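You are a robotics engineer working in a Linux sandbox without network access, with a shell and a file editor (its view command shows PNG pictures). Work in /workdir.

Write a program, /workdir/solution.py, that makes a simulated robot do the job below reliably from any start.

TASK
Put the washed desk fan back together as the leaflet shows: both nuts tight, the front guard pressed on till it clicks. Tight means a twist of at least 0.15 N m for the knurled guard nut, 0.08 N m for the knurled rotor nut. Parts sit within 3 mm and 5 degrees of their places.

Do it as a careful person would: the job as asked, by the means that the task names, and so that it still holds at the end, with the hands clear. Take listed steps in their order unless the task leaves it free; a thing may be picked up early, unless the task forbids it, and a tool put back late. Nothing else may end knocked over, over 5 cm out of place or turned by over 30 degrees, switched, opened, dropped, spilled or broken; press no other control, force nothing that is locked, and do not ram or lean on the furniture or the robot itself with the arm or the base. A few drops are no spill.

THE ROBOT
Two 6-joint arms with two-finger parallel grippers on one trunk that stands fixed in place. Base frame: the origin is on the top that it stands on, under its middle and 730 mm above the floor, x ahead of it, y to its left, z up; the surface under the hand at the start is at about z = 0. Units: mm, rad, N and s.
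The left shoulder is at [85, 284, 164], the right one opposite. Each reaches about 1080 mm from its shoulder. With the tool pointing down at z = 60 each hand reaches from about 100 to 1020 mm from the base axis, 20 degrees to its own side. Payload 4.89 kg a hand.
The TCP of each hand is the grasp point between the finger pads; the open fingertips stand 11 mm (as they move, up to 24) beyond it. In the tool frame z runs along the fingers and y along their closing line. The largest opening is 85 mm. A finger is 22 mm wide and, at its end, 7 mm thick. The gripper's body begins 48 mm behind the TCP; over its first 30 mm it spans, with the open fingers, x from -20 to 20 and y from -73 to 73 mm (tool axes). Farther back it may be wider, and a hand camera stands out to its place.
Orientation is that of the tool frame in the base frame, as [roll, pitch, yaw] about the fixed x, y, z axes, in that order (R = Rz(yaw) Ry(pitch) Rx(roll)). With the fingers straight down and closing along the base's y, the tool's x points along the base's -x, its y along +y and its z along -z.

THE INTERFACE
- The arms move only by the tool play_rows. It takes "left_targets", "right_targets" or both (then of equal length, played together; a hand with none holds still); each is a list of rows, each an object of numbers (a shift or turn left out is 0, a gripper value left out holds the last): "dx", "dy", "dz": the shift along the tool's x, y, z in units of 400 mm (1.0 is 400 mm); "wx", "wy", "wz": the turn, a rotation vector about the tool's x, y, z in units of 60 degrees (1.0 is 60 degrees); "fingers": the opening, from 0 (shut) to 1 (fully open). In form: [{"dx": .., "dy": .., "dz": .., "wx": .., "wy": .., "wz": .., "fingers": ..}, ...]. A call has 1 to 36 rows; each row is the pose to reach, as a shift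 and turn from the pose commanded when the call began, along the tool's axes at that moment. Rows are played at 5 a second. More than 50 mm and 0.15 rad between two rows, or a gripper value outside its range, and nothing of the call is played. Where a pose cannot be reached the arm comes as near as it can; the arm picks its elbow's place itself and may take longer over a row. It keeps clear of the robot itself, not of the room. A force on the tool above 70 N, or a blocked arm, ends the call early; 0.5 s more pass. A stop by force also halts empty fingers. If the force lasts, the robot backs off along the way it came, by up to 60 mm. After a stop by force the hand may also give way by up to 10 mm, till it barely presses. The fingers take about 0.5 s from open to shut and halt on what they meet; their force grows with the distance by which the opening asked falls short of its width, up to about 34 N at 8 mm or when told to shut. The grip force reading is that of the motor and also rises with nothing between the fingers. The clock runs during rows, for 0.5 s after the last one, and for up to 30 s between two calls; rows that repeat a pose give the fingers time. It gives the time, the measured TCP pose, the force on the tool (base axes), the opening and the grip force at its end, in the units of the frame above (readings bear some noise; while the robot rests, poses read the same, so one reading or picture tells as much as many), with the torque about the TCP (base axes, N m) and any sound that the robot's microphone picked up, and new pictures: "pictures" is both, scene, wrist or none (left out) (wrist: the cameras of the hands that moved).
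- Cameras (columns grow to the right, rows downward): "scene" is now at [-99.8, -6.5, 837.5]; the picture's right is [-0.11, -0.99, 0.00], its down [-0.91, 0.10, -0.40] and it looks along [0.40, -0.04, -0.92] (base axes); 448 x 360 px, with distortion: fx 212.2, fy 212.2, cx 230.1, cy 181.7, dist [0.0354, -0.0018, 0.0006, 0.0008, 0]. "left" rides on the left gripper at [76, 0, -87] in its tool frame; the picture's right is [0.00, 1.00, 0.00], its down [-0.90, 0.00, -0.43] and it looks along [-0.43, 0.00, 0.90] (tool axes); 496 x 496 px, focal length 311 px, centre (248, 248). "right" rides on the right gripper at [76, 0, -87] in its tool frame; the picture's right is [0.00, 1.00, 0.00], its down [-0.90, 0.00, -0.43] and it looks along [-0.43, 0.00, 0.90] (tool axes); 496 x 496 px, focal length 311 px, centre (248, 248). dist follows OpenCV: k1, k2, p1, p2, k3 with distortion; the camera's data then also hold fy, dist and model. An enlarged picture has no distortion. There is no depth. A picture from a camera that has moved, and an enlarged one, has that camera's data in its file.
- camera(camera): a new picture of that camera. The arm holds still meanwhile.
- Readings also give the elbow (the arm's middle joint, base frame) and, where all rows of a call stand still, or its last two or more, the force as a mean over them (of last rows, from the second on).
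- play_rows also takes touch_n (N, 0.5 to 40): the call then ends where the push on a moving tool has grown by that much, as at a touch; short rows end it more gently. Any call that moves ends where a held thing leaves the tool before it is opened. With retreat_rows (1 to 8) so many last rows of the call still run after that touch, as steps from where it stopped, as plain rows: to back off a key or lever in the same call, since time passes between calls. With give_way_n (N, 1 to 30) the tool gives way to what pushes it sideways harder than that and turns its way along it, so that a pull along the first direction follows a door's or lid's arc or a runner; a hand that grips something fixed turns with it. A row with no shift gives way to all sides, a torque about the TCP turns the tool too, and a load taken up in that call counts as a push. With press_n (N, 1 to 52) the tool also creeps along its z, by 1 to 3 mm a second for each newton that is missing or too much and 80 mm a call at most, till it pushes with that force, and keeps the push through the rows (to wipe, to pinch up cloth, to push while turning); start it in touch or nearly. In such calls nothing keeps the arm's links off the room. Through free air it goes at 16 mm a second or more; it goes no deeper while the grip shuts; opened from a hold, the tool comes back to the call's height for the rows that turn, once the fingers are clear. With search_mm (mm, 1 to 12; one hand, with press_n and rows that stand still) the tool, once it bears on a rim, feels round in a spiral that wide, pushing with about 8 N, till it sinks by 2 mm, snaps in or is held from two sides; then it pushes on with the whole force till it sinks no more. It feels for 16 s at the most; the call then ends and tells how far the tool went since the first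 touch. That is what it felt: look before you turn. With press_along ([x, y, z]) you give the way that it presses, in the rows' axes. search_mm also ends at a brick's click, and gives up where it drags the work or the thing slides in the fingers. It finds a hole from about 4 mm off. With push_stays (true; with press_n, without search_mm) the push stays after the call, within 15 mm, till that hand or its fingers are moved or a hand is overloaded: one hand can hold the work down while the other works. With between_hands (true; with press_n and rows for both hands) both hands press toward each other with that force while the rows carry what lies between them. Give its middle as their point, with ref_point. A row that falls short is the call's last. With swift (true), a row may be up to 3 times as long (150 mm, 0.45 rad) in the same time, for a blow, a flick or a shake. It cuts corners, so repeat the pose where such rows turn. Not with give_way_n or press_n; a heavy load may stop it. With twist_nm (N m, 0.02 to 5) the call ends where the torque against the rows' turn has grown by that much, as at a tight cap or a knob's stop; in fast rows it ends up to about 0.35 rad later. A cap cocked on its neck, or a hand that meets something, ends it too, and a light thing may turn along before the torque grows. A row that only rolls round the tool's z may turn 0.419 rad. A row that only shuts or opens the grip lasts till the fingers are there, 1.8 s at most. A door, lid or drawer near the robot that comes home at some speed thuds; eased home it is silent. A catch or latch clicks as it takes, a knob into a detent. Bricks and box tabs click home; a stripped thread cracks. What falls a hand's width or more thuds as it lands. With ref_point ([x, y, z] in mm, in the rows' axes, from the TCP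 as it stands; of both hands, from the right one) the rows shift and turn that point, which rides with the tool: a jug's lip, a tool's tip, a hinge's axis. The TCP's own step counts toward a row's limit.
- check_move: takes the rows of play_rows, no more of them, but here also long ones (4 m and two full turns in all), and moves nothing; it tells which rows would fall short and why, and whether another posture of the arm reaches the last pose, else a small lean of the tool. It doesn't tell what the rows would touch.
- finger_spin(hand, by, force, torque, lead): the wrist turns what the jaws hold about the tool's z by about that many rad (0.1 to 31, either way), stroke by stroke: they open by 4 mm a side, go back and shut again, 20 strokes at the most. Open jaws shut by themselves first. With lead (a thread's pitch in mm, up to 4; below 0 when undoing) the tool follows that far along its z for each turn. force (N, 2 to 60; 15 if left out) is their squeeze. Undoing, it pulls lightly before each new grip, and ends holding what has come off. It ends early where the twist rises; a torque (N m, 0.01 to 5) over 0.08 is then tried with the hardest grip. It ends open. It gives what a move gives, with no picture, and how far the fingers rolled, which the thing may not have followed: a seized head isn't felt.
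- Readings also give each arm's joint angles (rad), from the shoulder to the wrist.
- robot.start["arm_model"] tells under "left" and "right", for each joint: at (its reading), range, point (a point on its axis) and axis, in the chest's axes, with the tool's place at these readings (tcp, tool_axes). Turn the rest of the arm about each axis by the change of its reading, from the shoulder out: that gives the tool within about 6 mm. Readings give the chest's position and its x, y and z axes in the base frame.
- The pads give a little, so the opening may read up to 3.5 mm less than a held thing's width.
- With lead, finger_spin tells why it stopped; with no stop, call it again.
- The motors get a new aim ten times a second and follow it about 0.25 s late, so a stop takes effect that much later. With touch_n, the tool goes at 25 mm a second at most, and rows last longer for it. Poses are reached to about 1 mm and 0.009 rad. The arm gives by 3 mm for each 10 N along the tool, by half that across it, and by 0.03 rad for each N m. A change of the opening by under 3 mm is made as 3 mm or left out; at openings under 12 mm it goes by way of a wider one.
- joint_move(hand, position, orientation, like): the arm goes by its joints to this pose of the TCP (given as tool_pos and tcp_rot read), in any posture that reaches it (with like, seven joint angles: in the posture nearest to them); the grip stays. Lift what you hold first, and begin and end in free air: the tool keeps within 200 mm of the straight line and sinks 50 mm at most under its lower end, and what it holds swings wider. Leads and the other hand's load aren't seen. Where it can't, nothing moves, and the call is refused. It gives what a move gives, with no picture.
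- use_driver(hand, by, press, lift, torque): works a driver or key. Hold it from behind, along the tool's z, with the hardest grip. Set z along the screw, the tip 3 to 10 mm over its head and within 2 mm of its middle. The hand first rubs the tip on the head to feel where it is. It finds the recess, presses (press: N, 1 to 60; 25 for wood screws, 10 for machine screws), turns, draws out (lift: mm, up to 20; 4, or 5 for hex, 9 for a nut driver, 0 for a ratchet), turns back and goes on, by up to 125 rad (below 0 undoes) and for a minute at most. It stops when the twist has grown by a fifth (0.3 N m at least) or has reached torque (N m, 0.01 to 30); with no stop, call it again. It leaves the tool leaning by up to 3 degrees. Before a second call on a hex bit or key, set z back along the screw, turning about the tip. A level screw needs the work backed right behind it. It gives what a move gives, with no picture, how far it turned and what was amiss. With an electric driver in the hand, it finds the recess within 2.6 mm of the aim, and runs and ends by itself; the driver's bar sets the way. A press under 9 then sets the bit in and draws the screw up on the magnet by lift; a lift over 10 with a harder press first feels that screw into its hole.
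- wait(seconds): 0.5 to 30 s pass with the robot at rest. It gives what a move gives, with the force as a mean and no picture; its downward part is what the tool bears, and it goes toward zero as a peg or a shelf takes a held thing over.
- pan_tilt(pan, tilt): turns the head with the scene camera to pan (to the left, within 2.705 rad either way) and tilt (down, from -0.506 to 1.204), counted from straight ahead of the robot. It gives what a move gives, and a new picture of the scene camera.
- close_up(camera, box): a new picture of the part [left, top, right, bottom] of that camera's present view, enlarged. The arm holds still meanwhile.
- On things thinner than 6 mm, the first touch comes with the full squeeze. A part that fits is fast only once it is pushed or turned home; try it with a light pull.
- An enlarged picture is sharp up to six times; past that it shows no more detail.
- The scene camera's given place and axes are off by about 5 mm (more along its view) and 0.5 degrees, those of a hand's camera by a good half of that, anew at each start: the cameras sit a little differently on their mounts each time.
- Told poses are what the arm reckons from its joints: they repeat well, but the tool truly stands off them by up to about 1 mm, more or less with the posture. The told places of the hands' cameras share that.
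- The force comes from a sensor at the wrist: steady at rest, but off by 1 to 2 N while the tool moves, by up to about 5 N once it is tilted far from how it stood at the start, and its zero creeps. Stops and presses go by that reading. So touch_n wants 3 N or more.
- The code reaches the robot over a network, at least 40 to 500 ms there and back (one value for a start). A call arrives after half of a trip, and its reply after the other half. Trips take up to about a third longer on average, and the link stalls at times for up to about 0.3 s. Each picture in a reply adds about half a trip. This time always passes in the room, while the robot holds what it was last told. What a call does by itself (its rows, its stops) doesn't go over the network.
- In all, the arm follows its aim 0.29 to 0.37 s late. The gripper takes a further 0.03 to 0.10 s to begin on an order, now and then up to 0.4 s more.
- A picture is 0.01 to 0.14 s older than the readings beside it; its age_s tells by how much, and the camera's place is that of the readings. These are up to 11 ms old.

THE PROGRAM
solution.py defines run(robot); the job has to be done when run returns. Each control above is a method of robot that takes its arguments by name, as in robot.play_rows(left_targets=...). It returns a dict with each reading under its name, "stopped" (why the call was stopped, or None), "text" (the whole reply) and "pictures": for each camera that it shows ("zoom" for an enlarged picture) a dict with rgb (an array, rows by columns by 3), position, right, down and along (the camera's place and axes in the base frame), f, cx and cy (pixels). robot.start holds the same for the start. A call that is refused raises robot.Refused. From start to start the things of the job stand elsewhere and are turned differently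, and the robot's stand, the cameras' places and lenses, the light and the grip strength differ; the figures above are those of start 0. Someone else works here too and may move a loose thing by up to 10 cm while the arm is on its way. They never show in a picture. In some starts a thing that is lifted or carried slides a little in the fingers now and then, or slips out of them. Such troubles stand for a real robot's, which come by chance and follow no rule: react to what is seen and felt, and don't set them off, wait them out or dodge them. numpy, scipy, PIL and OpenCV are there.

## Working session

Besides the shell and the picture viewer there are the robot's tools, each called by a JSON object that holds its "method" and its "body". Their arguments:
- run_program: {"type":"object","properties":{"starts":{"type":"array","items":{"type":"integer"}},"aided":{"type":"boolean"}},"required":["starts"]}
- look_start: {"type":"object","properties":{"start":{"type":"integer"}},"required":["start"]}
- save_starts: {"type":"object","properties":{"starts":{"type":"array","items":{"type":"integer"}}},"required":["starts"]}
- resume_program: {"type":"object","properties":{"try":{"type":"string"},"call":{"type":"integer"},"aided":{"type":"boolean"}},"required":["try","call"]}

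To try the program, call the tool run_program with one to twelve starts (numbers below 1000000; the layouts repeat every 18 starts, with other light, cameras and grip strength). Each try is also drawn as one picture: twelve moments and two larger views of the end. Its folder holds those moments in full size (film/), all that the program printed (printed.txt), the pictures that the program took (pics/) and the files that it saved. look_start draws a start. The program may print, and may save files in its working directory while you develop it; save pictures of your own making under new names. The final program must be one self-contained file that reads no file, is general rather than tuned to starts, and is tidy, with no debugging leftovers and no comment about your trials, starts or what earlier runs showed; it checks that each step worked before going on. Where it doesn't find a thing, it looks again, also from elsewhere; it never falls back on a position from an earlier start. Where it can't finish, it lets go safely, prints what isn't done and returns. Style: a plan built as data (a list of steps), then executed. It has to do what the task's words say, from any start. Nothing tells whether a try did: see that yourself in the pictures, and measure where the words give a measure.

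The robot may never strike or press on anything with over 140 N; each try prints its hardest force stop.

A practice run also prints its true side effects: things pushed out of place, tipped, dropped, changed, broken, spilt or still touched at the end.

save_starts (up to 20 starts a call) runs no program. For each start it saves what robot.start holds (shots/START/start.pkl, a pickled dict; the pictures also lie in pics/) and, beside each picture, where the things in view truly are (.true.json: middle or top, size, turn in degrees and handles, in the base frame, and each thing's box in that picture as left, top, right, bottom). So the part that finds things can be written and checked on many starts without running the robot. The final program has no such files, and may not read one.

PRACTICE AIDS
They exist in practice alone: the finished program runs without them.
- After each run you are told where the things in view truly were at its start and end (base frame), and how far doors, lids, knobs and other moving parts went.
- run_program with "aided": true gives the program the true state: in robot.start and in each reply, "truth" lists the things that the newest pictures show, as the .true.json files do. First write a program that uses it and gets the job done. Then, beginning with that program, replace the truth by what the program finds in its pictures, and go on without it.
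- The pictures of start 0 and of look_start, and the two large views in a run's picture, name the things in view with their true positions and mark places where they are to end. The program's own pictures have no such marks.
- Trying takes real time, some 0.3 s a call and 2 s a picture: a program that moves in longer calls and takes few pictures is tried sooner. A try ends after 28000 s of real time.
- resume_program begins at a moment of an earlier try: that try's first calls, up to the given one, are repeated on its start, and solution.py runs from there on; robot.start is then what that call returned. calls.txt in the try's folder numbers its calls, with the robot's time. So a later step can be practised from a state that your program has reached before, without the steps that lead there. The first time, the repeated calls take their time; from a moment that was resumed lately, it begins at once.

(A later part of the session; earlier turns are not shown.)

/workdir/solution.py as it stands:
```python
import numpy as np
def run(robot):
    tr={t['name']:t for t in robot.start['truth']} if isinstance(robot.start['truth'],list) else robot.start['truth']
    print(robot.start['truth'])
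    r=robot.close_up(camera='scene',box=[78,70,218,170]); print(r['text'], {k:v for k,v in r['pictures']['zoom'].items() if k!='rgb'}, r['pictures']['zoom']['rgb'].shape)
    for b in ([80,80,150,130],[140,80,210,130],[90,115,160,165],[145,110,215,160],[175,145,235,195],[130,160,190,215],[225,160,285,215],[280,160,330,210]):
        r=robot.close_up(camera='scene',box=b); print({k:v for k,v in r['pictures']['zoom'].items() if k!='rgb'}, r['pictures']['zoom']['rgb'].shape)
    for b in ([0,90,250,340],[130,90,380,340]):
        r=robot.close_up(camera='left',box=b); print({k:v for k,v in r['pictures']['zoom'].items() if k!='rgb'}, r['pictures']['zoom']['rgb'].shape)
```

{"method": "run_program", "body": {"starts": [0], "aided": true}}

```text
start 0: the program ran to its end; ended at 5 s after 11 calls; force stops 0; side effects: none; picture: runs/003_start0/film.png
truly, at the start (base frame, mm): desk fan stand middle [326.0, 62.0, 83.0], turned 120.0 degrees; white back guard middle [265.0, 250.0, 20.0], turned -90.0 degrees; fan rotor middle [215.0, -360.0, 13.0], turned -164.0 degrees; knurled guard nut middle [119.0, 276.0, 7.0], turned -124.0 degrees; knurled rotor nut middle [269.0, 405.0, 10.0], turned 94.0 degrees; blue front guard middle [234.0, -133.0, 30.0], turned -90.0 degrees; domino middle [550.0, -150.0, 4.0], turned -69.0 degrees; domino middle [530.0, -215.0, 4.0], turned 10.0 degrees; domino middle [590.0, -195.0, 4.0], turned -20.0 degrees; domino middle [605.0, -135.0, 4.0], turned -104.0 degrees; domino middle [545.0, -80.0, 4.0], turned -122.0 degrees; leaflet middle [524.0, 255.0, 133.0], turned -90.0 degrees; domino middle [605.0, -260.0, 4.0], turned 5.0 degrees; domino middle [600.0, -65.0, 4.0], turned -82.0 degrees; pack of cards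 middle [580.0, -330.0, 10.0], turned -78.0 degrees; harmonica middle [490.0, -365.0, 11.0], turned -98.0 degrees
truly, at the end (base frame, mm): desk fan stand middle [326.0, 62.0, 83.0], turned 120.0 degrees; white back guard middle [265.0, 250.0, 20.0], turned -90.0 degrees; fan rotor middle [215.0, -360.0, 13.0], turned -164.0 degrees; knurled guard nut middle [119.0, 276.0, 7.0], turned -124.0 degrees; knurled rotor nut middle [269.0, 405.0, 10.0], turned 94.0 degrees; blue front guard middle [234.0, -133.0, 30.0], turned -90.0 degrees; domino middle [550.0, -150.0, 4.0], turned -69.0 degrees; domino middle [530.0, -215.0, 4.0], turned 10.0 degrees; domino middle [590.0, -195.0, 4.0], turned -20.0 degrees; domino middle [605.0, -135.0, 4.0], turned -104.0 degrees; domino middle [545.0, -80.0, 4.0], turned -122.0 degrees; leaflet middle [524.0, 255.0, 133.0], turned -90.0 degrees; domino middle [605.0, -260.0, 4.0], turned 5.0 degrees; domino middle [600.0, -65.0, 4.0], turned -82.0 degrees; pack of cards middle [580.0, -330.0, 10.0], turned -78.0 degrees; harmonica middle [490.0, -365.0, 11.0], turned -98.0 degrees
 (358, 448, 3)
{'position': array([-99.8,  -6.5, 837.5]), 'right': array([-0.1072, -0.9942,  0.    ]), 'down': array([-0.9098,  0.0981, -0.4033]), 'along': array([ 0.401 , -0.0432, -0.9151]), 'f': 1390.2, 'cx': 967.1, 'cy': 675.4, 'age_s': 0.098} (358, 448, 3)
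{'position': array([-99.8,  -6.5, 837.5]), 'right': array([-0.1072, -0.9942,  0.    ]), 'down': array([-0.9098,  0.0981, -0.4033]), 'along': array([ 0.401 , -0.0432, -0.9151]), 'f': 1368.1, 'cx': 576.8, 'cy': 670.1, 'age_s': 0.116} (358, 448, 3)
{'position': array([-99.8,  -6.5, 837.5]), 'right': array([-0.1072, -0.9942,  0.    ]), 'down': array([-0.9098,  0.0981, -0.4033]), 'along': array([ 0.401 , -0.0432, -0.9151]), 'f': 1387.0, 'cx': 903.7, 'cy': 449.7, 'age_s': 0.1} (358, 448, 3)
{'position': array([-99.8,  -6.5, 837.5]), 'right': array([-0.1072, -0.9942,  0.    ]), 'down': array([-0.9098,  0.0981, -0.4033]), 'along': array([ 0.401 , -0.0432, -0.9151]), 'f': 1365.0, 'cx': 544.9, 'cy': 478.4, 'age_s': 0.108} (358, 448, 3)
{'position': array([-99.8,  -6.5, 837.5]), 'right': array([-0.1072, -0.9942,  0.    ]), 'down': array([-0.9098,  0.0981, -0.4033]), 'along': array([ 0.401 , -0.0432, -0.9151]), 'f': 1521.8, 'cx': 403.4, 'cy': 262.7, 'age_s': 0.113} (358, 448, 3)
{'position': array([-99.8,  -6.5, 837.5]), 'right': array([-0.1072, -0.9942,  0.    ]), 'down': array([-0.9098,  0.0981, -0.4033]), 'along': array([ 0.401 , -0.0432, -0.9151]), 'f': 1385.4, 'cx': 679.4, 'cy': 141.3, 'age_s': 0.114} (358, 448, 3)
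{'position': array([-99.8,  -6.5, 837.5]), 'right': array([-0.1072, -0.9942,  0.    ]), 'down': array([-0.9098,  0.0981, -0.4033]), 'along': array([ 0.401 , -0.0432, -0.9151]), 'f': 1383.4, 'cx': 62.1, 'cy': 141.6, 'age_s': 0.122} (358, 448, 3)
{'position': array([-99.8,  -6.5, 837.5]), 'right': array([-0.1072, -0.9942,  0.    ]), 'down': array([-0.9098,  0.0981, -0.4033]), 'along': array([ 0.401 , -0.0432, -0.9151]), 'f': 1524.2, 'cx': -310.3, 'cy': 155.4, 'age_s': 0.113} (358, 448, 3)
{'position': array([427.3, 365.7, 441.2]), 'right': array([-9.e-04,  1.e+00,  2.e-04]), 'down': array([9.031e-01, 6.000e-04, 4.296e-01]), 'along': array([ 4.296e-01,  6.000e-04, -9.031e-01]), 'f': 616.5, 'cx': 492.0, 'cy': 313.5, 'age_s': 0.119} (496, 496, 3)
{'position': array([427.3, 365.7, 441.2]), 'right': array([-9.e-04,  1.e+00,  2.e-04]), 'down': array([9.031e-01, 7.000e-04, 4.296e-01]), 'along': array([ 4.296e-01,  6.000e-04, -9.031e-01]), 'f': 616.5, 'cx': 234.1, 'cy': 313.5, 'age_s': 0.09} (496, 496, 3)
```

```bash
cd /workdir; ls -R runs/003_start0; cat runs/003_start0/calls.txt; head -c 3500 runs/003_start0/printed.txt
cat > mont.py <<'E'
import sys
from PIL import Image, ImageDraw
def mont(out,files,cols=3,scale=1.0):
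    ims=[Image.open(f).convert('RGB') for f in files]
    ims=[i.resize((int(i.width*scale),int(i.height*scale)),Image.LANCZOS) for i in ims]
    w=max(i.width for i in ims);h=max(i.height for i in ims)
    rows=(len(ims)+cols-1)//cols
    M=Image.new('RGB',(w*cols,h*rows))
    for k,i in enumerate(ims):
        M.paste(i,(k%cols*w,k//cols*h))
        ImageDraw.Draw(M).text((k%cols*w+3,k//cols*h+3),files[k].split('/')[-1],fill=(255,255,0))
    M.save(out)
if __name__=='__main__':
    mont(sys.argv[1],sys.argv[4:],int(sys.argv[2]),float(sys.argv[3]))
E
f=(runs/003_start0/pics/*zoom*.png); python3 mont.py pics/a.png 2 1.6 ${f[@]:1:4}; python3 mont.py pics/b.png 2 1.6 ${f[@]:5:4}; python3 mont.py pics/c.png 2 1.6 ${f[@]:9:2}
```

```text
runs/003_start0:
calls.txt
film
film.png
pics
printed.txt
solution.py

runs/003_start0/film:
00_0s.png
01_0s.png
02_0s.png
03_0s.png
04_0s.png
05_0s.png
06_5s.png
07_5s.png
08_5s.png
09_5s.png
10_5s.png
11_5s.png

runs/003_start0/pics:
000_left.json
000_left.png
000_right.json
000_right.png
000_scene.json
000_scene.png
001_zoom.json
001_zoom.png
002_zoom.json
002_zoom.png
003_zoom.json
003_zoom.png
004_zoom.json
004_zoom.png
005_zoom.json
005_zoom.png
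006_zoom.json
006_zoom.png
007_zoom.json
007_zoom.png
008_zoom.json
008_zoom.png
009_zoom.json
009_zoom.png
010_zoom.json
010_zoom.png
011_zoom.json
011_zoom.png
1 0.2 s close_up
2 0.7 s close_up
3 1.2 s close_up
4 1.6 s close_up
5 2.0 s close_up
6 2.5 s close_up
7 2.9 s close_up
8 3.4 s close_up
9 3.9 s close_up
10 4.3 s close_up
11 4.8 s close_up
[{'name': 'desk fan stand', 'centre': [326.0, 62.0, 83.0], 'size': [130.0, 130.0, 165.0], 'yaw': 120.0, 'tilt': 0, 'foot_top_z': [0.0, 165.0]}, {'name': 'white back guard', 'centre': [265.0, 250.0, 20.0], 'size': [171.0, 171.0, 40.0], 'yaw': -90.0, 'tilt': 0, 'foot_top_z': [0.0, 40.0]}, {'name': 'fan rotor', 'centre': [215.0, -360.0, 13.0], 'size': [126.0, 137.0, 26.0], 'yaw': -164.0, 'tilt': 0, 'foot_top_z': [0.0, 26.0]}, {'name': 'knurled guard nut', 'centre': [119.0, 276.0, 7.0], 'size': [48.0, 48.0, 13.0], 'yaw': -124.0, 'tilt': 0, 'foot_top_z': [0.0, 13.0]}, {'name': 'knurled rotor nut', 'centre': [269.0, 405.0, 10.0], 'size': [32.0, 32.0, 20.0], 'yaw': 94.0, 'tilt': 0, 'foot_top_z': [0.0, 20.0]}, {'name': 'blue front guard', 'centre': [234.0, -133.0, 30.0], 'size': [180.0, 180.0, 59.0], 'yaw': -90.0, 'tilt': 0, 'foot_top_z': [0.0, 59.0]}, {'name': 'domino', 'centre': [550.0, -150.0, 4.0], 'size': [48.0, 24.0, 8.0], 'yaw': -69.0, 'tilt': 0, 'foot_top_z': [0.0, 8.0]}, {'name': 'domino', 'centre': [530.0, -215.0, 4.0], 'size': [48.0, 24.0, 8.0], 'yaw': 10.0, 'tilt': 0, 'foot_top_z': [0.0, 8.0]}, {'name': 'domino', 'centre': [590.0, -195.0, 4.0], 'size': [48.0, 24.0, 8.0], 'yaw': -20.0, 'tilt': 0, 'foot_top_z': [0.0, 8.0]}, {'name': 'domino', 'centre': [605.0, -135.0, 4.0], 'size': [48.0, 24.0, 8.0], 'yaw': -104.0, 'tilt': 0, 'foot_top_z': [0.0, 8.0]}, {'name': 'domino', 'centre': [545.0, -80.0, 4.0], 'size': [48.0, 24.0, 8.0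], 'yaw': -122.0, 'tilt': 0, 'foot_top_z': [0.0, 8.0]}, {'name': 'leaflet', 'centre': [524.0, 255.0, 133.0], 'size': [420.0, 193.0, 265.0], 'yaw': -90.0, 'tilt': 0, 'foot_top_z': [0.0, 265.0]}, {'name': 'domino', 'centre': [605.0, -260.0, 4.0], 'size': [48.0, 24.0, 8.0], 'yaw': 5.0, 'tilt': 0, 'foot_top_z': [0.0, 8.0]}, {'name': 'domino', 'centre': [600.0, -65.0, 4.0], 'size': [48.0, 24.0, 8.0], 'yaw': -82.0, 'tilt': 0, 'foot_top_z': [0.0, 8.0]}, {'name': 'pack of cards', 'centre': [580.0, -330.0, 10.0], 'size': [66.0, 92.0, 19.0], 'yaw': -78.0, 'tilt': 0, 'foot_top_z': [0.0, 19.0]}, {'name': 'harmonica', 'centre': [490.0, -365.0, 11.0], 'size': [102.0, 28.0, 21.0], 'yaw': -98.0, 'tilt': 0, 'foot_top_z': [0.0, 21.0]}]
3.25 times; it has an f, cx and cy of its own {'position': array([-99.8,  -6.5, 837.5]), 'right': array([-0.1072, -0.9942,  0.    ]), 'down': array([-0.9098,  0.0981, -0.4033]), 'along': array([ 0.401 , -0.0432, -0.9151]), 'f': 690.3, 'cx': 487.1, 'cy': 378.1, 'age_s': 0.11} (358, 448, 3)
{'position': array([-99.8,  -6.5, 837.5]), 'right': array([-0.1072, -0.9942,  0.    ]), 'down': array([-0.9098,  0.0981, -0.4033]), 'along': array([ 0.401 , -0.0432, -0.9151]), 'f': 1390.2, 'cx': 967.1, 'cy': 675.4, 'age_s': 0.098} (358, 448, 3)
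{'position': array([-99.8,  -6.5, 837.5]), 'right': array([-0.1072, -0.9942,  0.    ]), 'down': array([-0.9098,  0.0981, -0.4033]), 'along': array([ 0.401 , -0.0432, -0.9151]), 'f': 1368.1, 'cx': 576.8, 'cy': 670.1, 'age_s': 0.116} (358, 448, 3)
{'position': array([-99.8,  -6.5, 837.5]), 'right': array([-0.1072, -0.9942,  0.    ]), 'down': array([-0.9098,  0.0981, -0.4033]), 'along': array([ 0.401 , -0.0432, -0.9151]), 'f': 1387.0, 'cx': 903.7, 'cy': 449.7, 'age_s': 0.1} (358, 448, 3)
{'position': array([-99.8,  -6.5, 837.5]), 'right': array([-0.1072, -0.9942,  0.    ]), 'down': array([-0.9098,  0.0981, -0.4033]), 'along': array([ 0.401 , -0.0432, -0.9151]), 'f': 1365.0, 'cx': 544.9, 'cy': 478.4, 'age_s': 0.108} (358, 448, 3)
{'position': array([-99.8,  -6.5, 837.5]), 'right
```

View /workdir/pics/a.png

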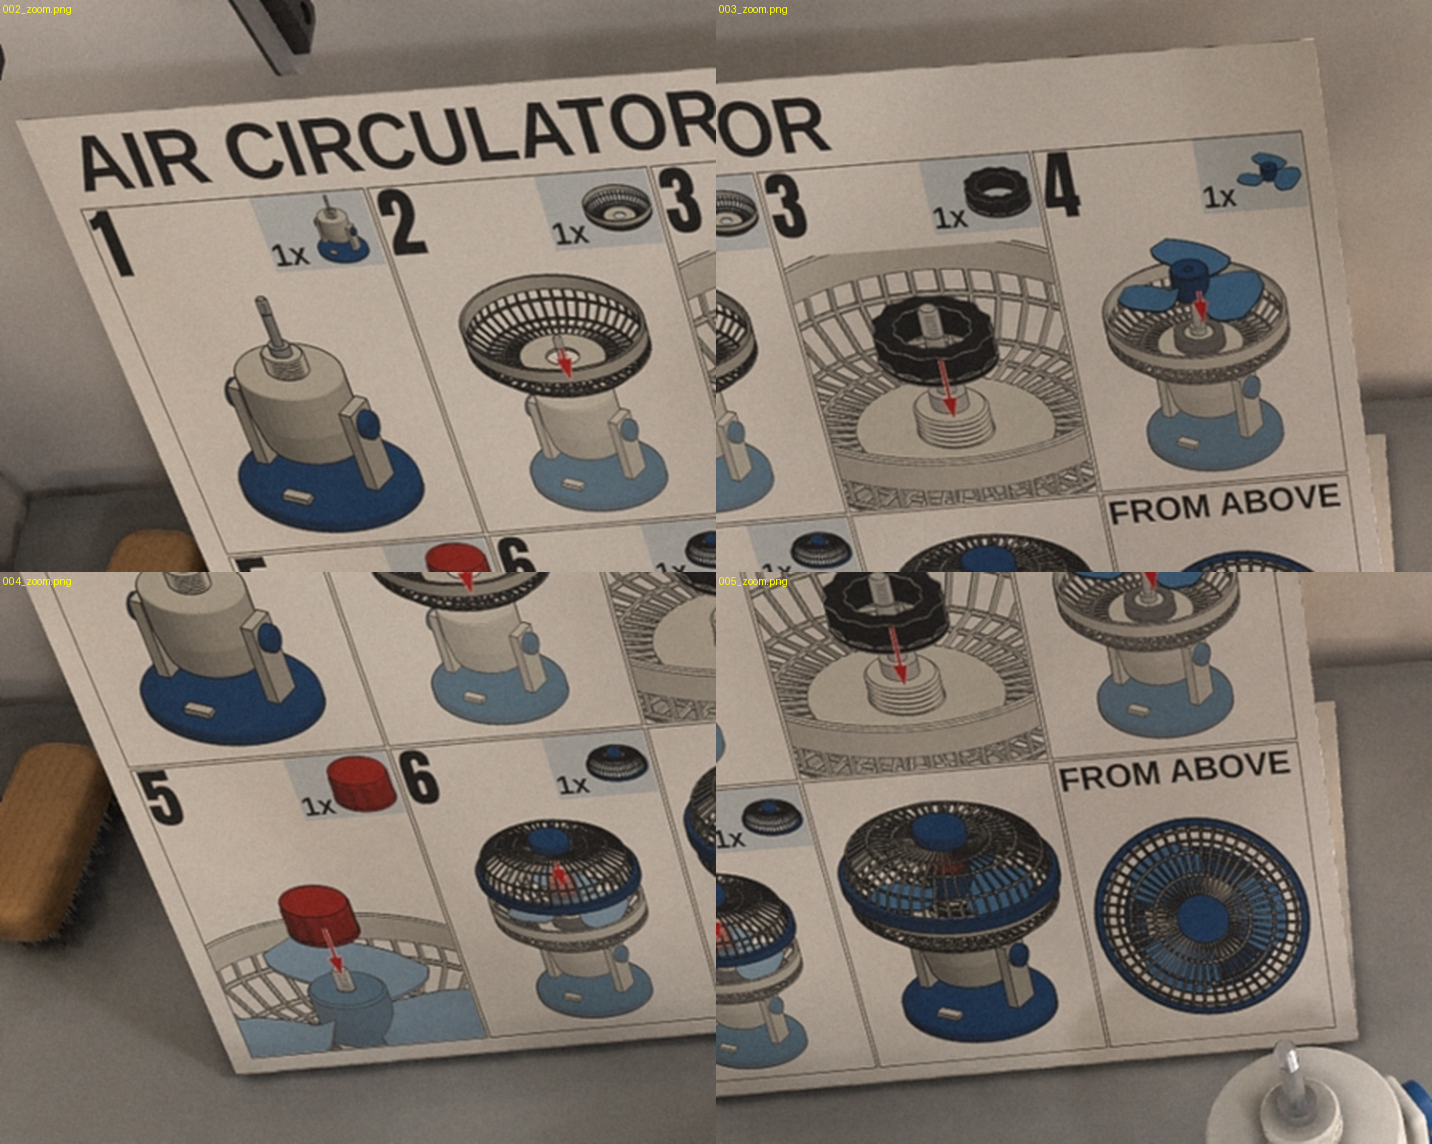

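View /workdir/pics/b.png

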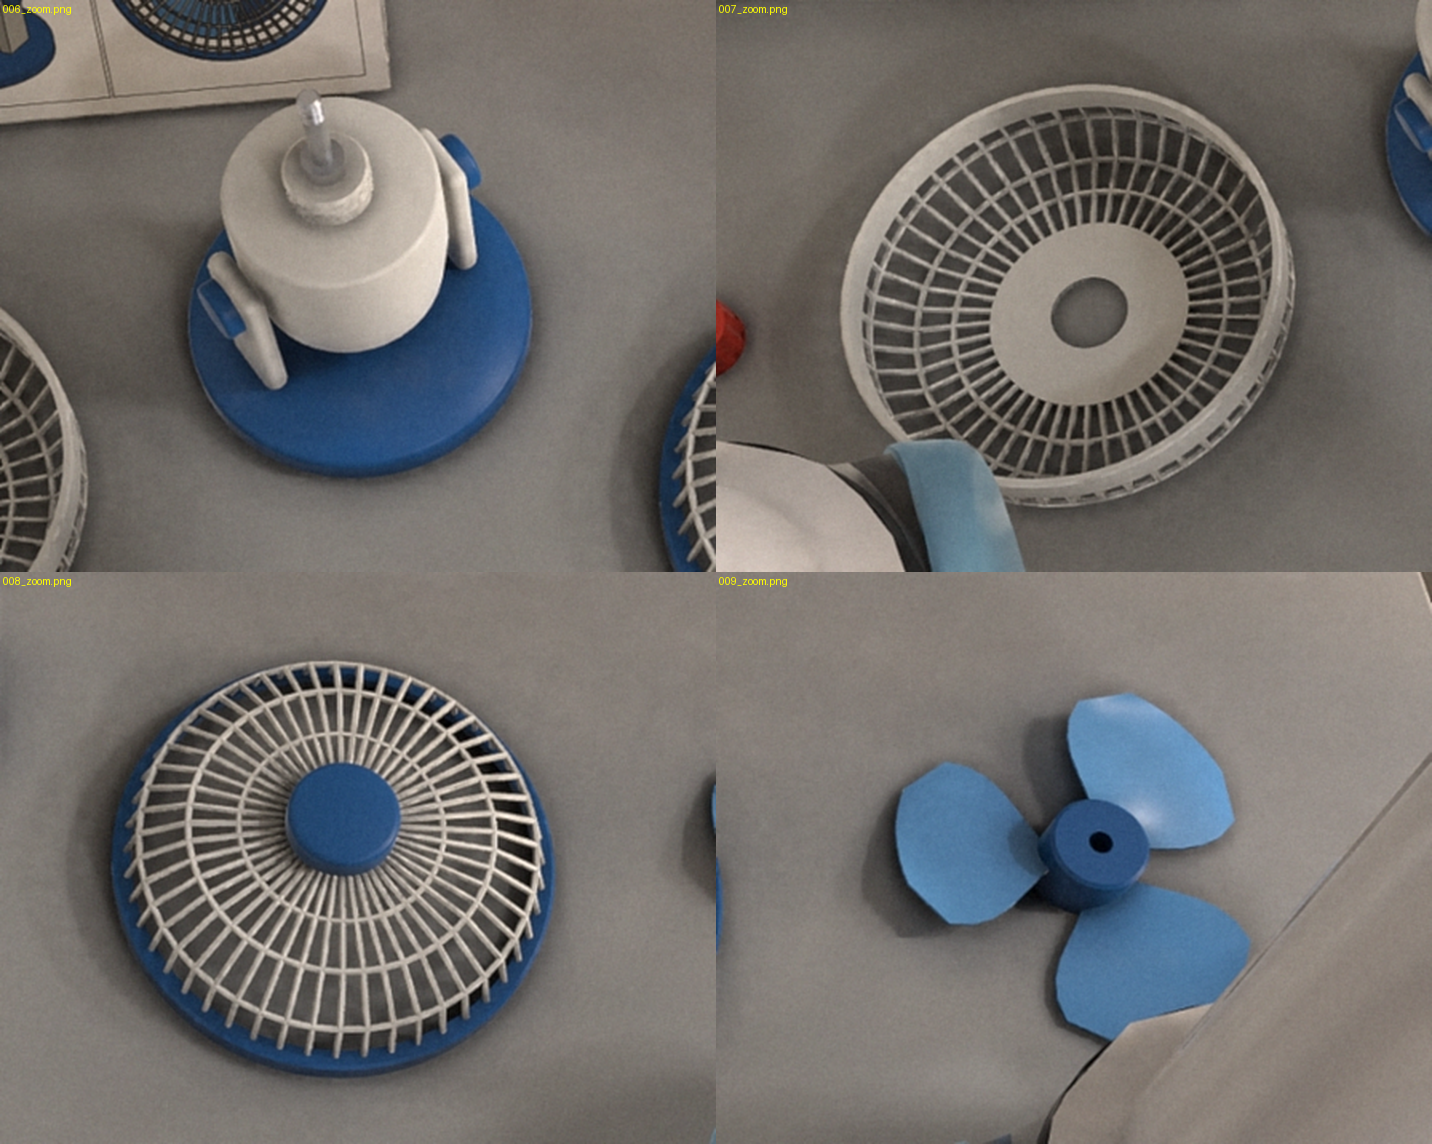

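View /workdir/runs/003_start0/film.png

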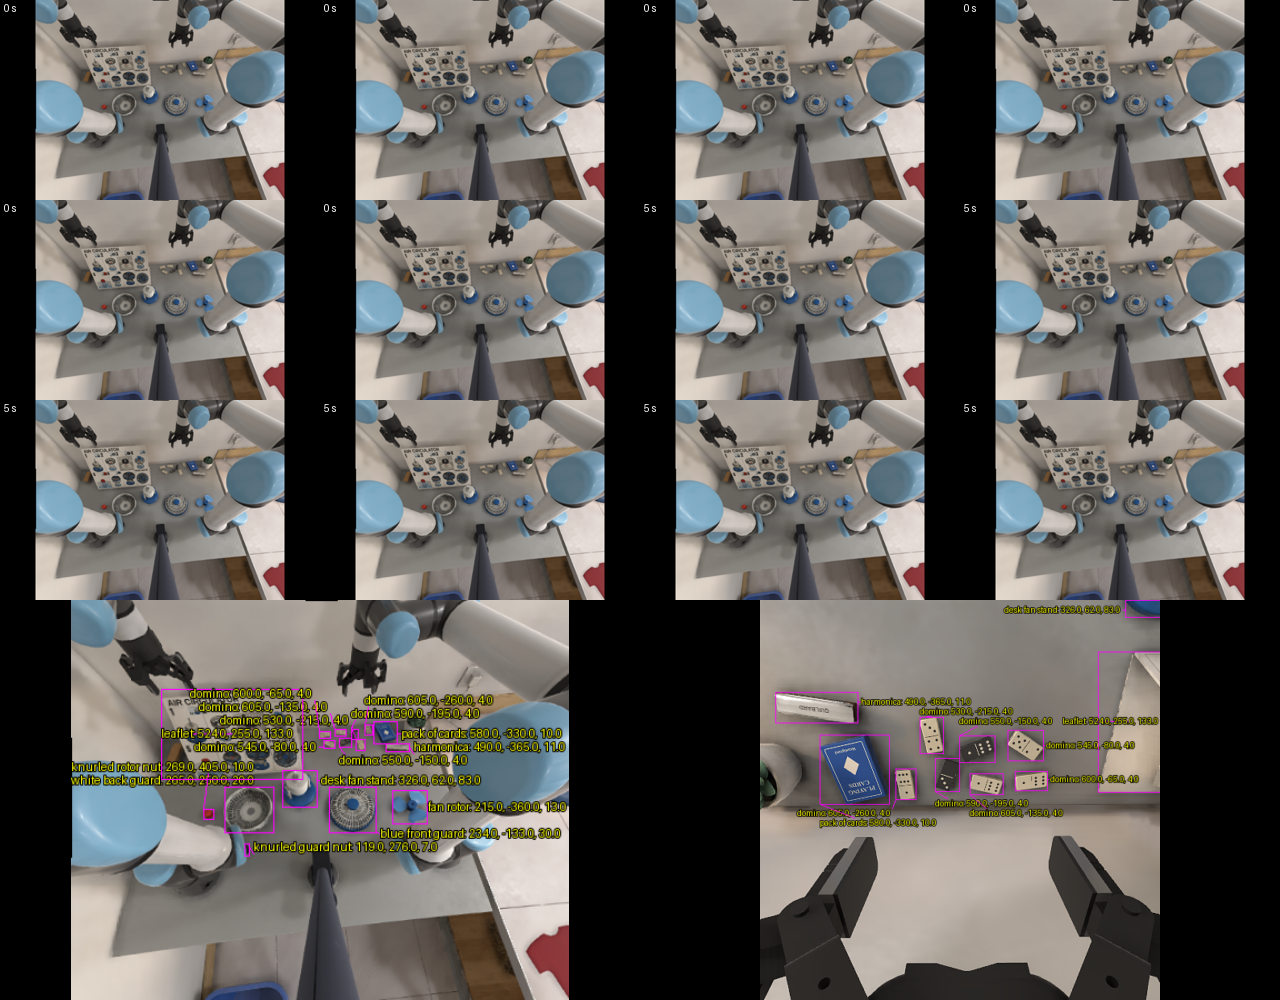

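```bash
cd /workdir; mkdir -p dev; cat > dev/lib0.py <<'E'
import numpy as np, pickle, cv2
from scipy.spatial.transform import Rotation as Rot
np.set_printoptions(precision=2,suppress=True,linewidth=200)
RD=np.diag([-1.,1.,-1.])
def down(yaw=0.,tilt=0.):
    return Rot.from_euler('z',yaw).as_matrix()@RD@Rot.from_euler('y',tilt).as_matrix()
class Rig:
    def __init__(s,robot):
        s.r=robot; s.last=dict(robot.start); s.log=[]; s.n=0
        s.cmd={h:s.pose(h) for h in('left','right')}
    def pose(s,h):
        return np.array(s.last[h+'_tool_pos'],float),Rot.from_euler('xyz',s.last[h+'_tcp_rot']).as_matrix()
    def call(s,name,verbose=False,**k):
        r=getattr(s.r,name)(**k); s.n+=1
        s.last.update(r)
        s.log.append((s.n,name,k,r))
        if verbose: print('#',s.n,name,{a:b for a,b in k.items() if 'targets' not in a},'\n',r['text'])
        return r
    def rows(s,h,poses,fingers=None):
        p0,R0=s.cmd[h]; out=[]
        for p,R in poses:
            d=R0.T@(p-p0)/400; w=Rot.from_matrix(R0.T@R).as_rotvec()/(np.pi/3)
            row=dict(zip(('dx','dy','dz','wx','wy','wz'),map(float,[*d,*w])))
            if fingers is not None: row['fingers']=float(fingers)/85
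            out.append(row)
        return out
    def line(s,a,p,R,step=40,turn=0.13):
        p0,R0=a; w=Rot.from_matrix(R0.T@R).as_rotvec()
        n=int(max(1,np.ceil(np.linalg.norm(p-p0)/step),np.ceil(np.linalg.norm(w)/turn)))
        return [(p0+(p-p0)*k/n,R0@Rot.from_rotvec(w*k/n).as_matrix()) for k in range(1,n+1)]
    def move(s,h,p=None,R=None,fingers=None,step=40,turn=0.13,hold=0,verbose=False,**k):
        p=s.cmd[h][0] if p is None else np.array(p,float); R=s.cmd[h][1] if R is None else R
        path=s.line(s.cmd[h],p,R,step,turn)+[(p,R)]*hold
        while path:
            part,path=path[:36],path[36:]
            r=s.call('play_rows',verbose=verbose,**{h+'_targets':s.rows(h,part,fingers)},**k)
            m=s.pose(h)
            if r['stopped'] or 'press_n' in k:
                s.cmd[h]=m; break
            s.cmd[h]=part[-1]
            if np.linalg.norm(m[0]-part[-1][0])>5: 
                print('SHORT',r['text']); s.cmd[h]=m; break
        s.say(h,'move',p)
        return r
    def say(s,h,tag,aim=None):
        m=s.pose(h); L=s.last
        print(f'[{s.n}] t={L["clock"]:.1f} {h} {tag} at',m[0],'err',None if aim is None else m[0]-aim,'rot',np.array(L[h+'_tcp_rot']),'F',L[h+'_force'],'T',L[h+'_torque'],'open',L[h+'_opening'],L[h+'_finger_force'],'stopped',L['stopped'])
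    def check(s,h,p,R):
        return s.call('check_move',**{h+'_targets':s.rows(h,[(np.array(p,float),R)])})
    def zoom(s,cam,box): return s.call('close_up',camera=cam,box=[int(round(b)) for b in box])['pictures']['zoom']
    def snap(s,cam): return s.call('camera',camera=cam)['pictures'][cam]
    def zoom_at(s,h,P,half):
        p,R=s.pose(h); c=p+R@np.array([76,0,-87.]); d=R.T@(np.array(P,float)-c)
        z=d@[-.43,0,.903]; u=248+310.7*d[1]/z; v=248+310.7*(d@[-.903,0,-.43])/z; w=max(310.7*half/z,41)
        u=np.clip(u,w,496-w); v=np.clip(v,w,496-w)
        return s.zoom(h,[u-w,v-w,u+w,v+w])
    def look_pose(s,P,dist,yaw,elev=np.pi/2):
        "tool pose whose camera looks at P from dist; elev = angle of the view below level"
        R=down(yaw,-(np.pi/2-elev)+np.arctan2(.43,.903))
        a=R@np.array([-.43,0,.903])
        return np.array(P,float)-a*dist-R@np.array([76,0,-87.]),R
    def truth(s):
        return {t['name']:t for t in s.last.get('truth',[])}
    def save(s): pickle.dump(s.log,open('log.pkl','wb'))
E
cat > dev/e1.py <<'E'
def run(robot):
    g=Rig(robot); T=g.truth()
    P={n:np.array(t['centre']) for n,t in T.items()}
    try:
        st=P['desk fan stand']
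        for h,pt in (('left',[119,276,15]),('right',[119,276,15]),('left',[185,459,15]),('right',[185,459,15]),('left',[269,405,15]),('right',[215,-360,15]),('right',[137,-270,15])):
            print(h,pt,g.check(h,pt,down(0))['text'])
        h='right'
        for name,dist,half in (('fan rotor',230,25),('blue front guard',240,40)):
            p,R=g.look_pose(P[name],dist,0,np.radians(75))
            g.move(h,[*g.cmd[h][0][:2],300]); g.move(h,[*p[:2],300],R); g.move(h,p,R,pictures='wrist',verbose=True)
            g.zoom_at(h,P[name],80); g.zoom_at(h,P[name],half)
        g.move(h,[*g.cmd[h][0][:2],300])
        for el in (85,45,20):
            tip=st+[0,0,55]
            p,R=g.look_pose(tip,200,np.radians(70),np.radians(el))
            print(g.check(h,p,R)['text'])
            g.move(h,p+[0,0,60],R); g.move(h,p,R,pictures='wrist'); g.zoom_at(h,tip,50); g.zoom_at(h,tip,28)
    finally: g.save()
E
cat > mk.sh <<'E'
#!/bin/bash
cd /workdir; cat "$@" > solution.py; python3 -m py_compile solution.py
E
chmod +x mk.sh; ./mk.sh dev/lib0.py dev/e1.py
```

```text
(no output)
```

{"method": "run_program", "body": {"starts": [0], "aided": true}}

```text
start 0: the program ran to its end; ended at 33 s after 33 calls; force stops 0; side effects: none; picture: runs/004_start0/film.png
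truly, at the start (base frame, mm): desk fan stand middle [326.0, 62.0, 83.0], turned 120.0 degrees; white back guard middle [265.0, 250.0, 20.0], turned -90.0 degrees; fan rotor middle [215.0, -360.0, 13.0], turned -164.0 degrees; knurled guard nut middle [119.0, 276.0, 7.0], turned -124.0 degrees; knurled rotor nut middle [269.0, 405.0, 10.0], turned 94.0 degrees; blue front guard middle [234.0, -133.0, 30.0], turned -90.0 degrees; domino middle [550.0, -150.0, 4.0], turned -69.0 degrees; domino middle [530.0, -215.0, 4.0], turned 10.0 degrees; domino middle [590.0, -195.0, 4.0], turned -20.0 degrees; domino middle [605.0, -135.0, 4.0], turned -104.0 degrees; domino middle [545.0, -80.0, 4.0], turned -122.0 degrees; leaflet middle [524.0, 255.0, 133.0], turned -90.0 degrees; domino middle [605.0, -260.0, 4.0], turned 5.0 degrees; domino middle [600.0, -65.0, 4.0], turned -82.0 degrees; pack of cards middle [580.0, -330.0, 10.0], turned -78.0 degrees; harmonica middle [490.0, -365.0, 11.0], turned -98.0 degrees
truly, at the end (base frame, mm): desk fan stand middle [326.0, 62.0, 83.0], turned 120.0 degrees; white back guard middle [265.0, 250.0, 20.0], turned -90.0 degrees; fan rotor middle [215.0, -360.0, 13.0], turned -164.0 degrees; knurled guard nut middle [119.0, 276.0, 7.0], turned -124.0 degrees; knurled rotor nut middle [269.0, 405.0, 10.0], turned 94.0 degrees; blue front guard middle [234.0, -133.0, 30.0], turned -90.0 degrees; leaflet middle [524.0, 255.0, 133.0], turned -90.0 degrees; domino middle [545.0, -80.0, 4.0], turned -122.0 degrees; domino middle [550.0, -150.0, 4.0], turned -69.0 degrees; domino middle [600.0, -65.0, 4.0], turned -82.0 degrees; domino middle [605.0, -135.0, 4.0], turned -104.0 degrees; nail brush middle [545.0, 555.0, 17.0], turned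 -10.0 degrees; domino middle [590.0, -195.0, 4.0], turned -20.0 degrees; domino middle [605.0, -260.0, 4.0], turned 5.0 degrees
e at [ 213.9 -359.9  299.3] err [-0.6  0.7 -0.7] rot [ 3.14 -0.18  3.14] F [-0.5, 0.3, -0.8] T [-0.03, -0.04, -0.02] open 85.1 0.0 stopped None
[14] t=13.1 right move at [ 230.  -132.6  299.4] err [-0.81  0.4  -0.6 ] rot [-3.14 -0.18 -3.14] F [-0.3, -0.3, -0.7] T [0.05, -0.04, -0.03] open 85.1 0.1 stopped None
# 15 play_rows {'pictures': 'wrist'} 
 clock: 14.8
left_tool_pos: [504.0, 366.2, 354.9]
left_tcp_rot: [3.14, 0.0, -3.141]
left_force: [0.1, 0.0, 0.2]
left_torque: [0.01, 0.02, 0.01]
left_opening: 85.1
left_finger_force: 0.1
left_joint angles: [-0.183, -0.154, 0.0, 1.691, 1.539, 1.573, -0.183]
left_elbow: [-2.8, 400.9, 584.0]
right_tool_pos: [230.9, -132.6, 162.2]
right_tcp_rot: [-3.138, -0.18, 3.141]
right_force: [-0.3, 0.2, -0.7]
right_torque: [-0.02, -0.02, -0.02]
right_opening: 85.1
right_finger_force: 0.0
right_joint angles: [0.548, -0.302, 0.0, 2.276, 1.819, 1.48, 0.541]
right_elbow: [-51.1, -480.2, 569.9]
right joints allow a turn about the tool's z of: [2.443, -3.491]
chest position: [-0.1, 0.0, 164.0]
chest axes: [[1.0, 0.0, 0.0], [0.0, 1.0, 0.0], [0.0, 0.0, 1.0]]
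head pan, tilt: [-0.108, 1.155]
[15] t=14.8 right move at [ 230.9 -132.6  162.2] err [ 0.09  0.4  -0.3 ] rot [-3.14 -0.18  3.14] F [-0.3, 0.2, -0.7] T [-0.02, -0.02, -0.02] open 85.1 0.0 stopped None
[18] t=17.6 right move at [ 230.3 -132.5  299.2] err [-0.51  0.5  -0.8 ] rot [-3.14 -0.18  3.14] F [-0.3, 0.2, -1.2] T [0.0, 0.0, -0.03] open 85.1 0.1 stopped None
every row is in reach
[20] t=20.9 right move at [333.3  84.7 288.1] err [-0.69  0.75 -1.09] rot [-3.14 -0.36 -1.92] F [-0.6, -0.5, 0.1] T [0.09, -0.07, 0.02] open 85.1 0.1 stopped None
[21] t=22.4 right move at [333.8  84.9 228.6] err [-0.19  0.95 -0.59] rot [-3.14 -0.36 -1.92] F [0.0, -0.4, 0.1] T [0.09, -0.02, 0.0] open 85.1 0.0 stopped None
every row is in reach
[25] t=25.8 right move at [311.5  24.5 282. ] err [-0.57  0.77 -0.87] rot [-3.14  0.34 -1.92] F [-0.1, 0.5, 0.4] T [-0.09, 0.0, 0.0] open 85.1 0.1 stopped None
[26] t=27.2 right move at [311.9  24.6 222.3] err [-0.17  0.87 -0.57] rot [-3.14  0.34 -1.92] F [-0.1, 0.6, 0.4] T [-0.09, -0.03, 0.02] open 85.1 0.2 stopped None
every row is in reach
[30] t=30.5 right move at [300.1  -5.7 257.6] err [-1.01  0.69 -0.1 ] rot [-3.14  0.78 -1.91] F [-0.1, 2.2, 0.0] T [-0.24, -0.05, -0.04] open 85.1 0.0 stopped None
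[31] t=31.9 right move at [300.6  -5.7 197.4] err [-0.51  0.69 -0.3 ] rot [-3.14  0.78 -1.92] F [-0.2, 2.4, 0.8] T [-0.34, -0.03, -0.05] open 85.1 0.0 stopped None
```

```bash
cd /workdir; head -22 runs/004_start0/printed.txt | cut -c1-600; ls runs/004_start0 runs/004_start0/pics; f=(runs/004_start0/pics/0[0-9][1-9]*.png runs/004_start0/pics/0[1-9]0*.png); f=($(printf "%s\n" "${f[@]}" | sort)); python3 mont.py pics/a.png 3 1 ${f[@]:0:6};  python3 mont.py pics/b.png 3 1 ${f[@]:6:9}
```

```text
left [119, 276, 15] left hand would fall short: row 1 (row 1: the arm would meet the robot's body; short by 161.0 mm and 0.0 rad; no clear posture reaches the last pose from here; it does with the tool turned by [0.367, 0.367, 0.0] rad about the base axes)
right [119, 276, 15] right hand would fall short: row 1 (row 1: the arm would meet the other arm; short by 126.0 mm and 0.0 rad; no clear posture reaches the last pose from here)
left [185, 459, 15] left hand would fall short: row 1 (row 1: the arm would meet the robot's body; short by 107.0 mm and 0.0 rad; no clear posture reaches the last pose from here; it does with the tool turned by [0.0, 0.524, 0.0] rad about the base axes)
right [185, 459, 15] right hand would fall short: row 1 (row 1: the arm would meet the other arm; short by 170.0 mm and 0.0 rad; no clear posture reaches the last pose from here)
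left [269, 405, 15] left hand would fall short: row 1 (row 1: the arm would meet the robot's body; short by 40.0 mm and 0.0 rad; another posture of the arm reaches the last pose)
right [215, -360, 15] right hand would fall short: row 1 (row 1: the arm would meet the robot's body; short by 78.0 mm and 0.0 rad; no clear posture reaches the last pose from here; it does with the tool turned by [-0.367, 0.367, 0.0] rad about the base axes)
right [137, -270, 15] right hand would fall short: row 1 (row 1: the arm would meet the robot's body; short by 96.0 mm and 0.0 rad; no clear posture reaches the last pose from here; it does with the tool turned by [-0.524, 0.0, 0.0] rad about the base axes)
[8] t=3.4 right move at [ 533.1 -174.3  300.1] err [-0.2  0.1  0.1] rot [-3.14  0.    3.14] F [-0.2, 0.2, -0.1] T [-0.01, -0.04, -0.01] open 85.1 0.0 stopped None
[9] t=6.5 right move at [ 214.5 -360.   299.3] err [ 0.1  0.  -0.7] rot [ 3.14 -0.18  3.14] F [-0.1, 0.5, -0.6] T [-0.06, 0.02, -0.03] open 85.1 0.0 stopped None
# 10 play_rows {'pictures': 'wrist'} 
 clock: 8.2
left_tool_pos: [504.0, 366.2, 354.9]
left_tcp_rot: [3.14, 0.0, -3.141]
left_force: [0.0, 0.0, 0.0]
left_torque: [-0.01, 0.0, -0.01]
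left_opening: 85.1
left_finger_force: 0.0
left_joint angles: [-0.183, -0.154, 0.0, 1.691, 1.538, 1.573, -0.183]
left_elbow: [-2.8, 400.9, 584.0]
right_tool_pos: [214.5, -360.6, 182.6]
right_tcp_rot: [3.14, -0.185, 3.142]
right_force: [-0.3, 0.3, -0.4]
runs/004_start0:
calls.txt
film
film.png
log.pkl
pics
printed.txt
solution.py

runs/004_start0/pics:
000_left.json
000_left.png
000_right.json
000_right.png
000_scene.json
000_scene.png
011_right.json
011_right.png
012_zoom.json
012_zoom.png
013_zoom.json
013_zoom.png
017_right.json
017_right.png
018_zoom.json
018_zoom.png
019_zoom.json
019_zoom.png
024_right.json
024_right.png
025_zoom.json
025_zoom.png
026_zoom.json
026_zoom.png
029_right.json
029_right.png
031_zoom.json
031_zoom.png
032_zoom.json
032_zoom.png
035_right.json
035_right.png
036_zoom.json
036_zoom.png
038_zoom.json
038_zoom.png
```

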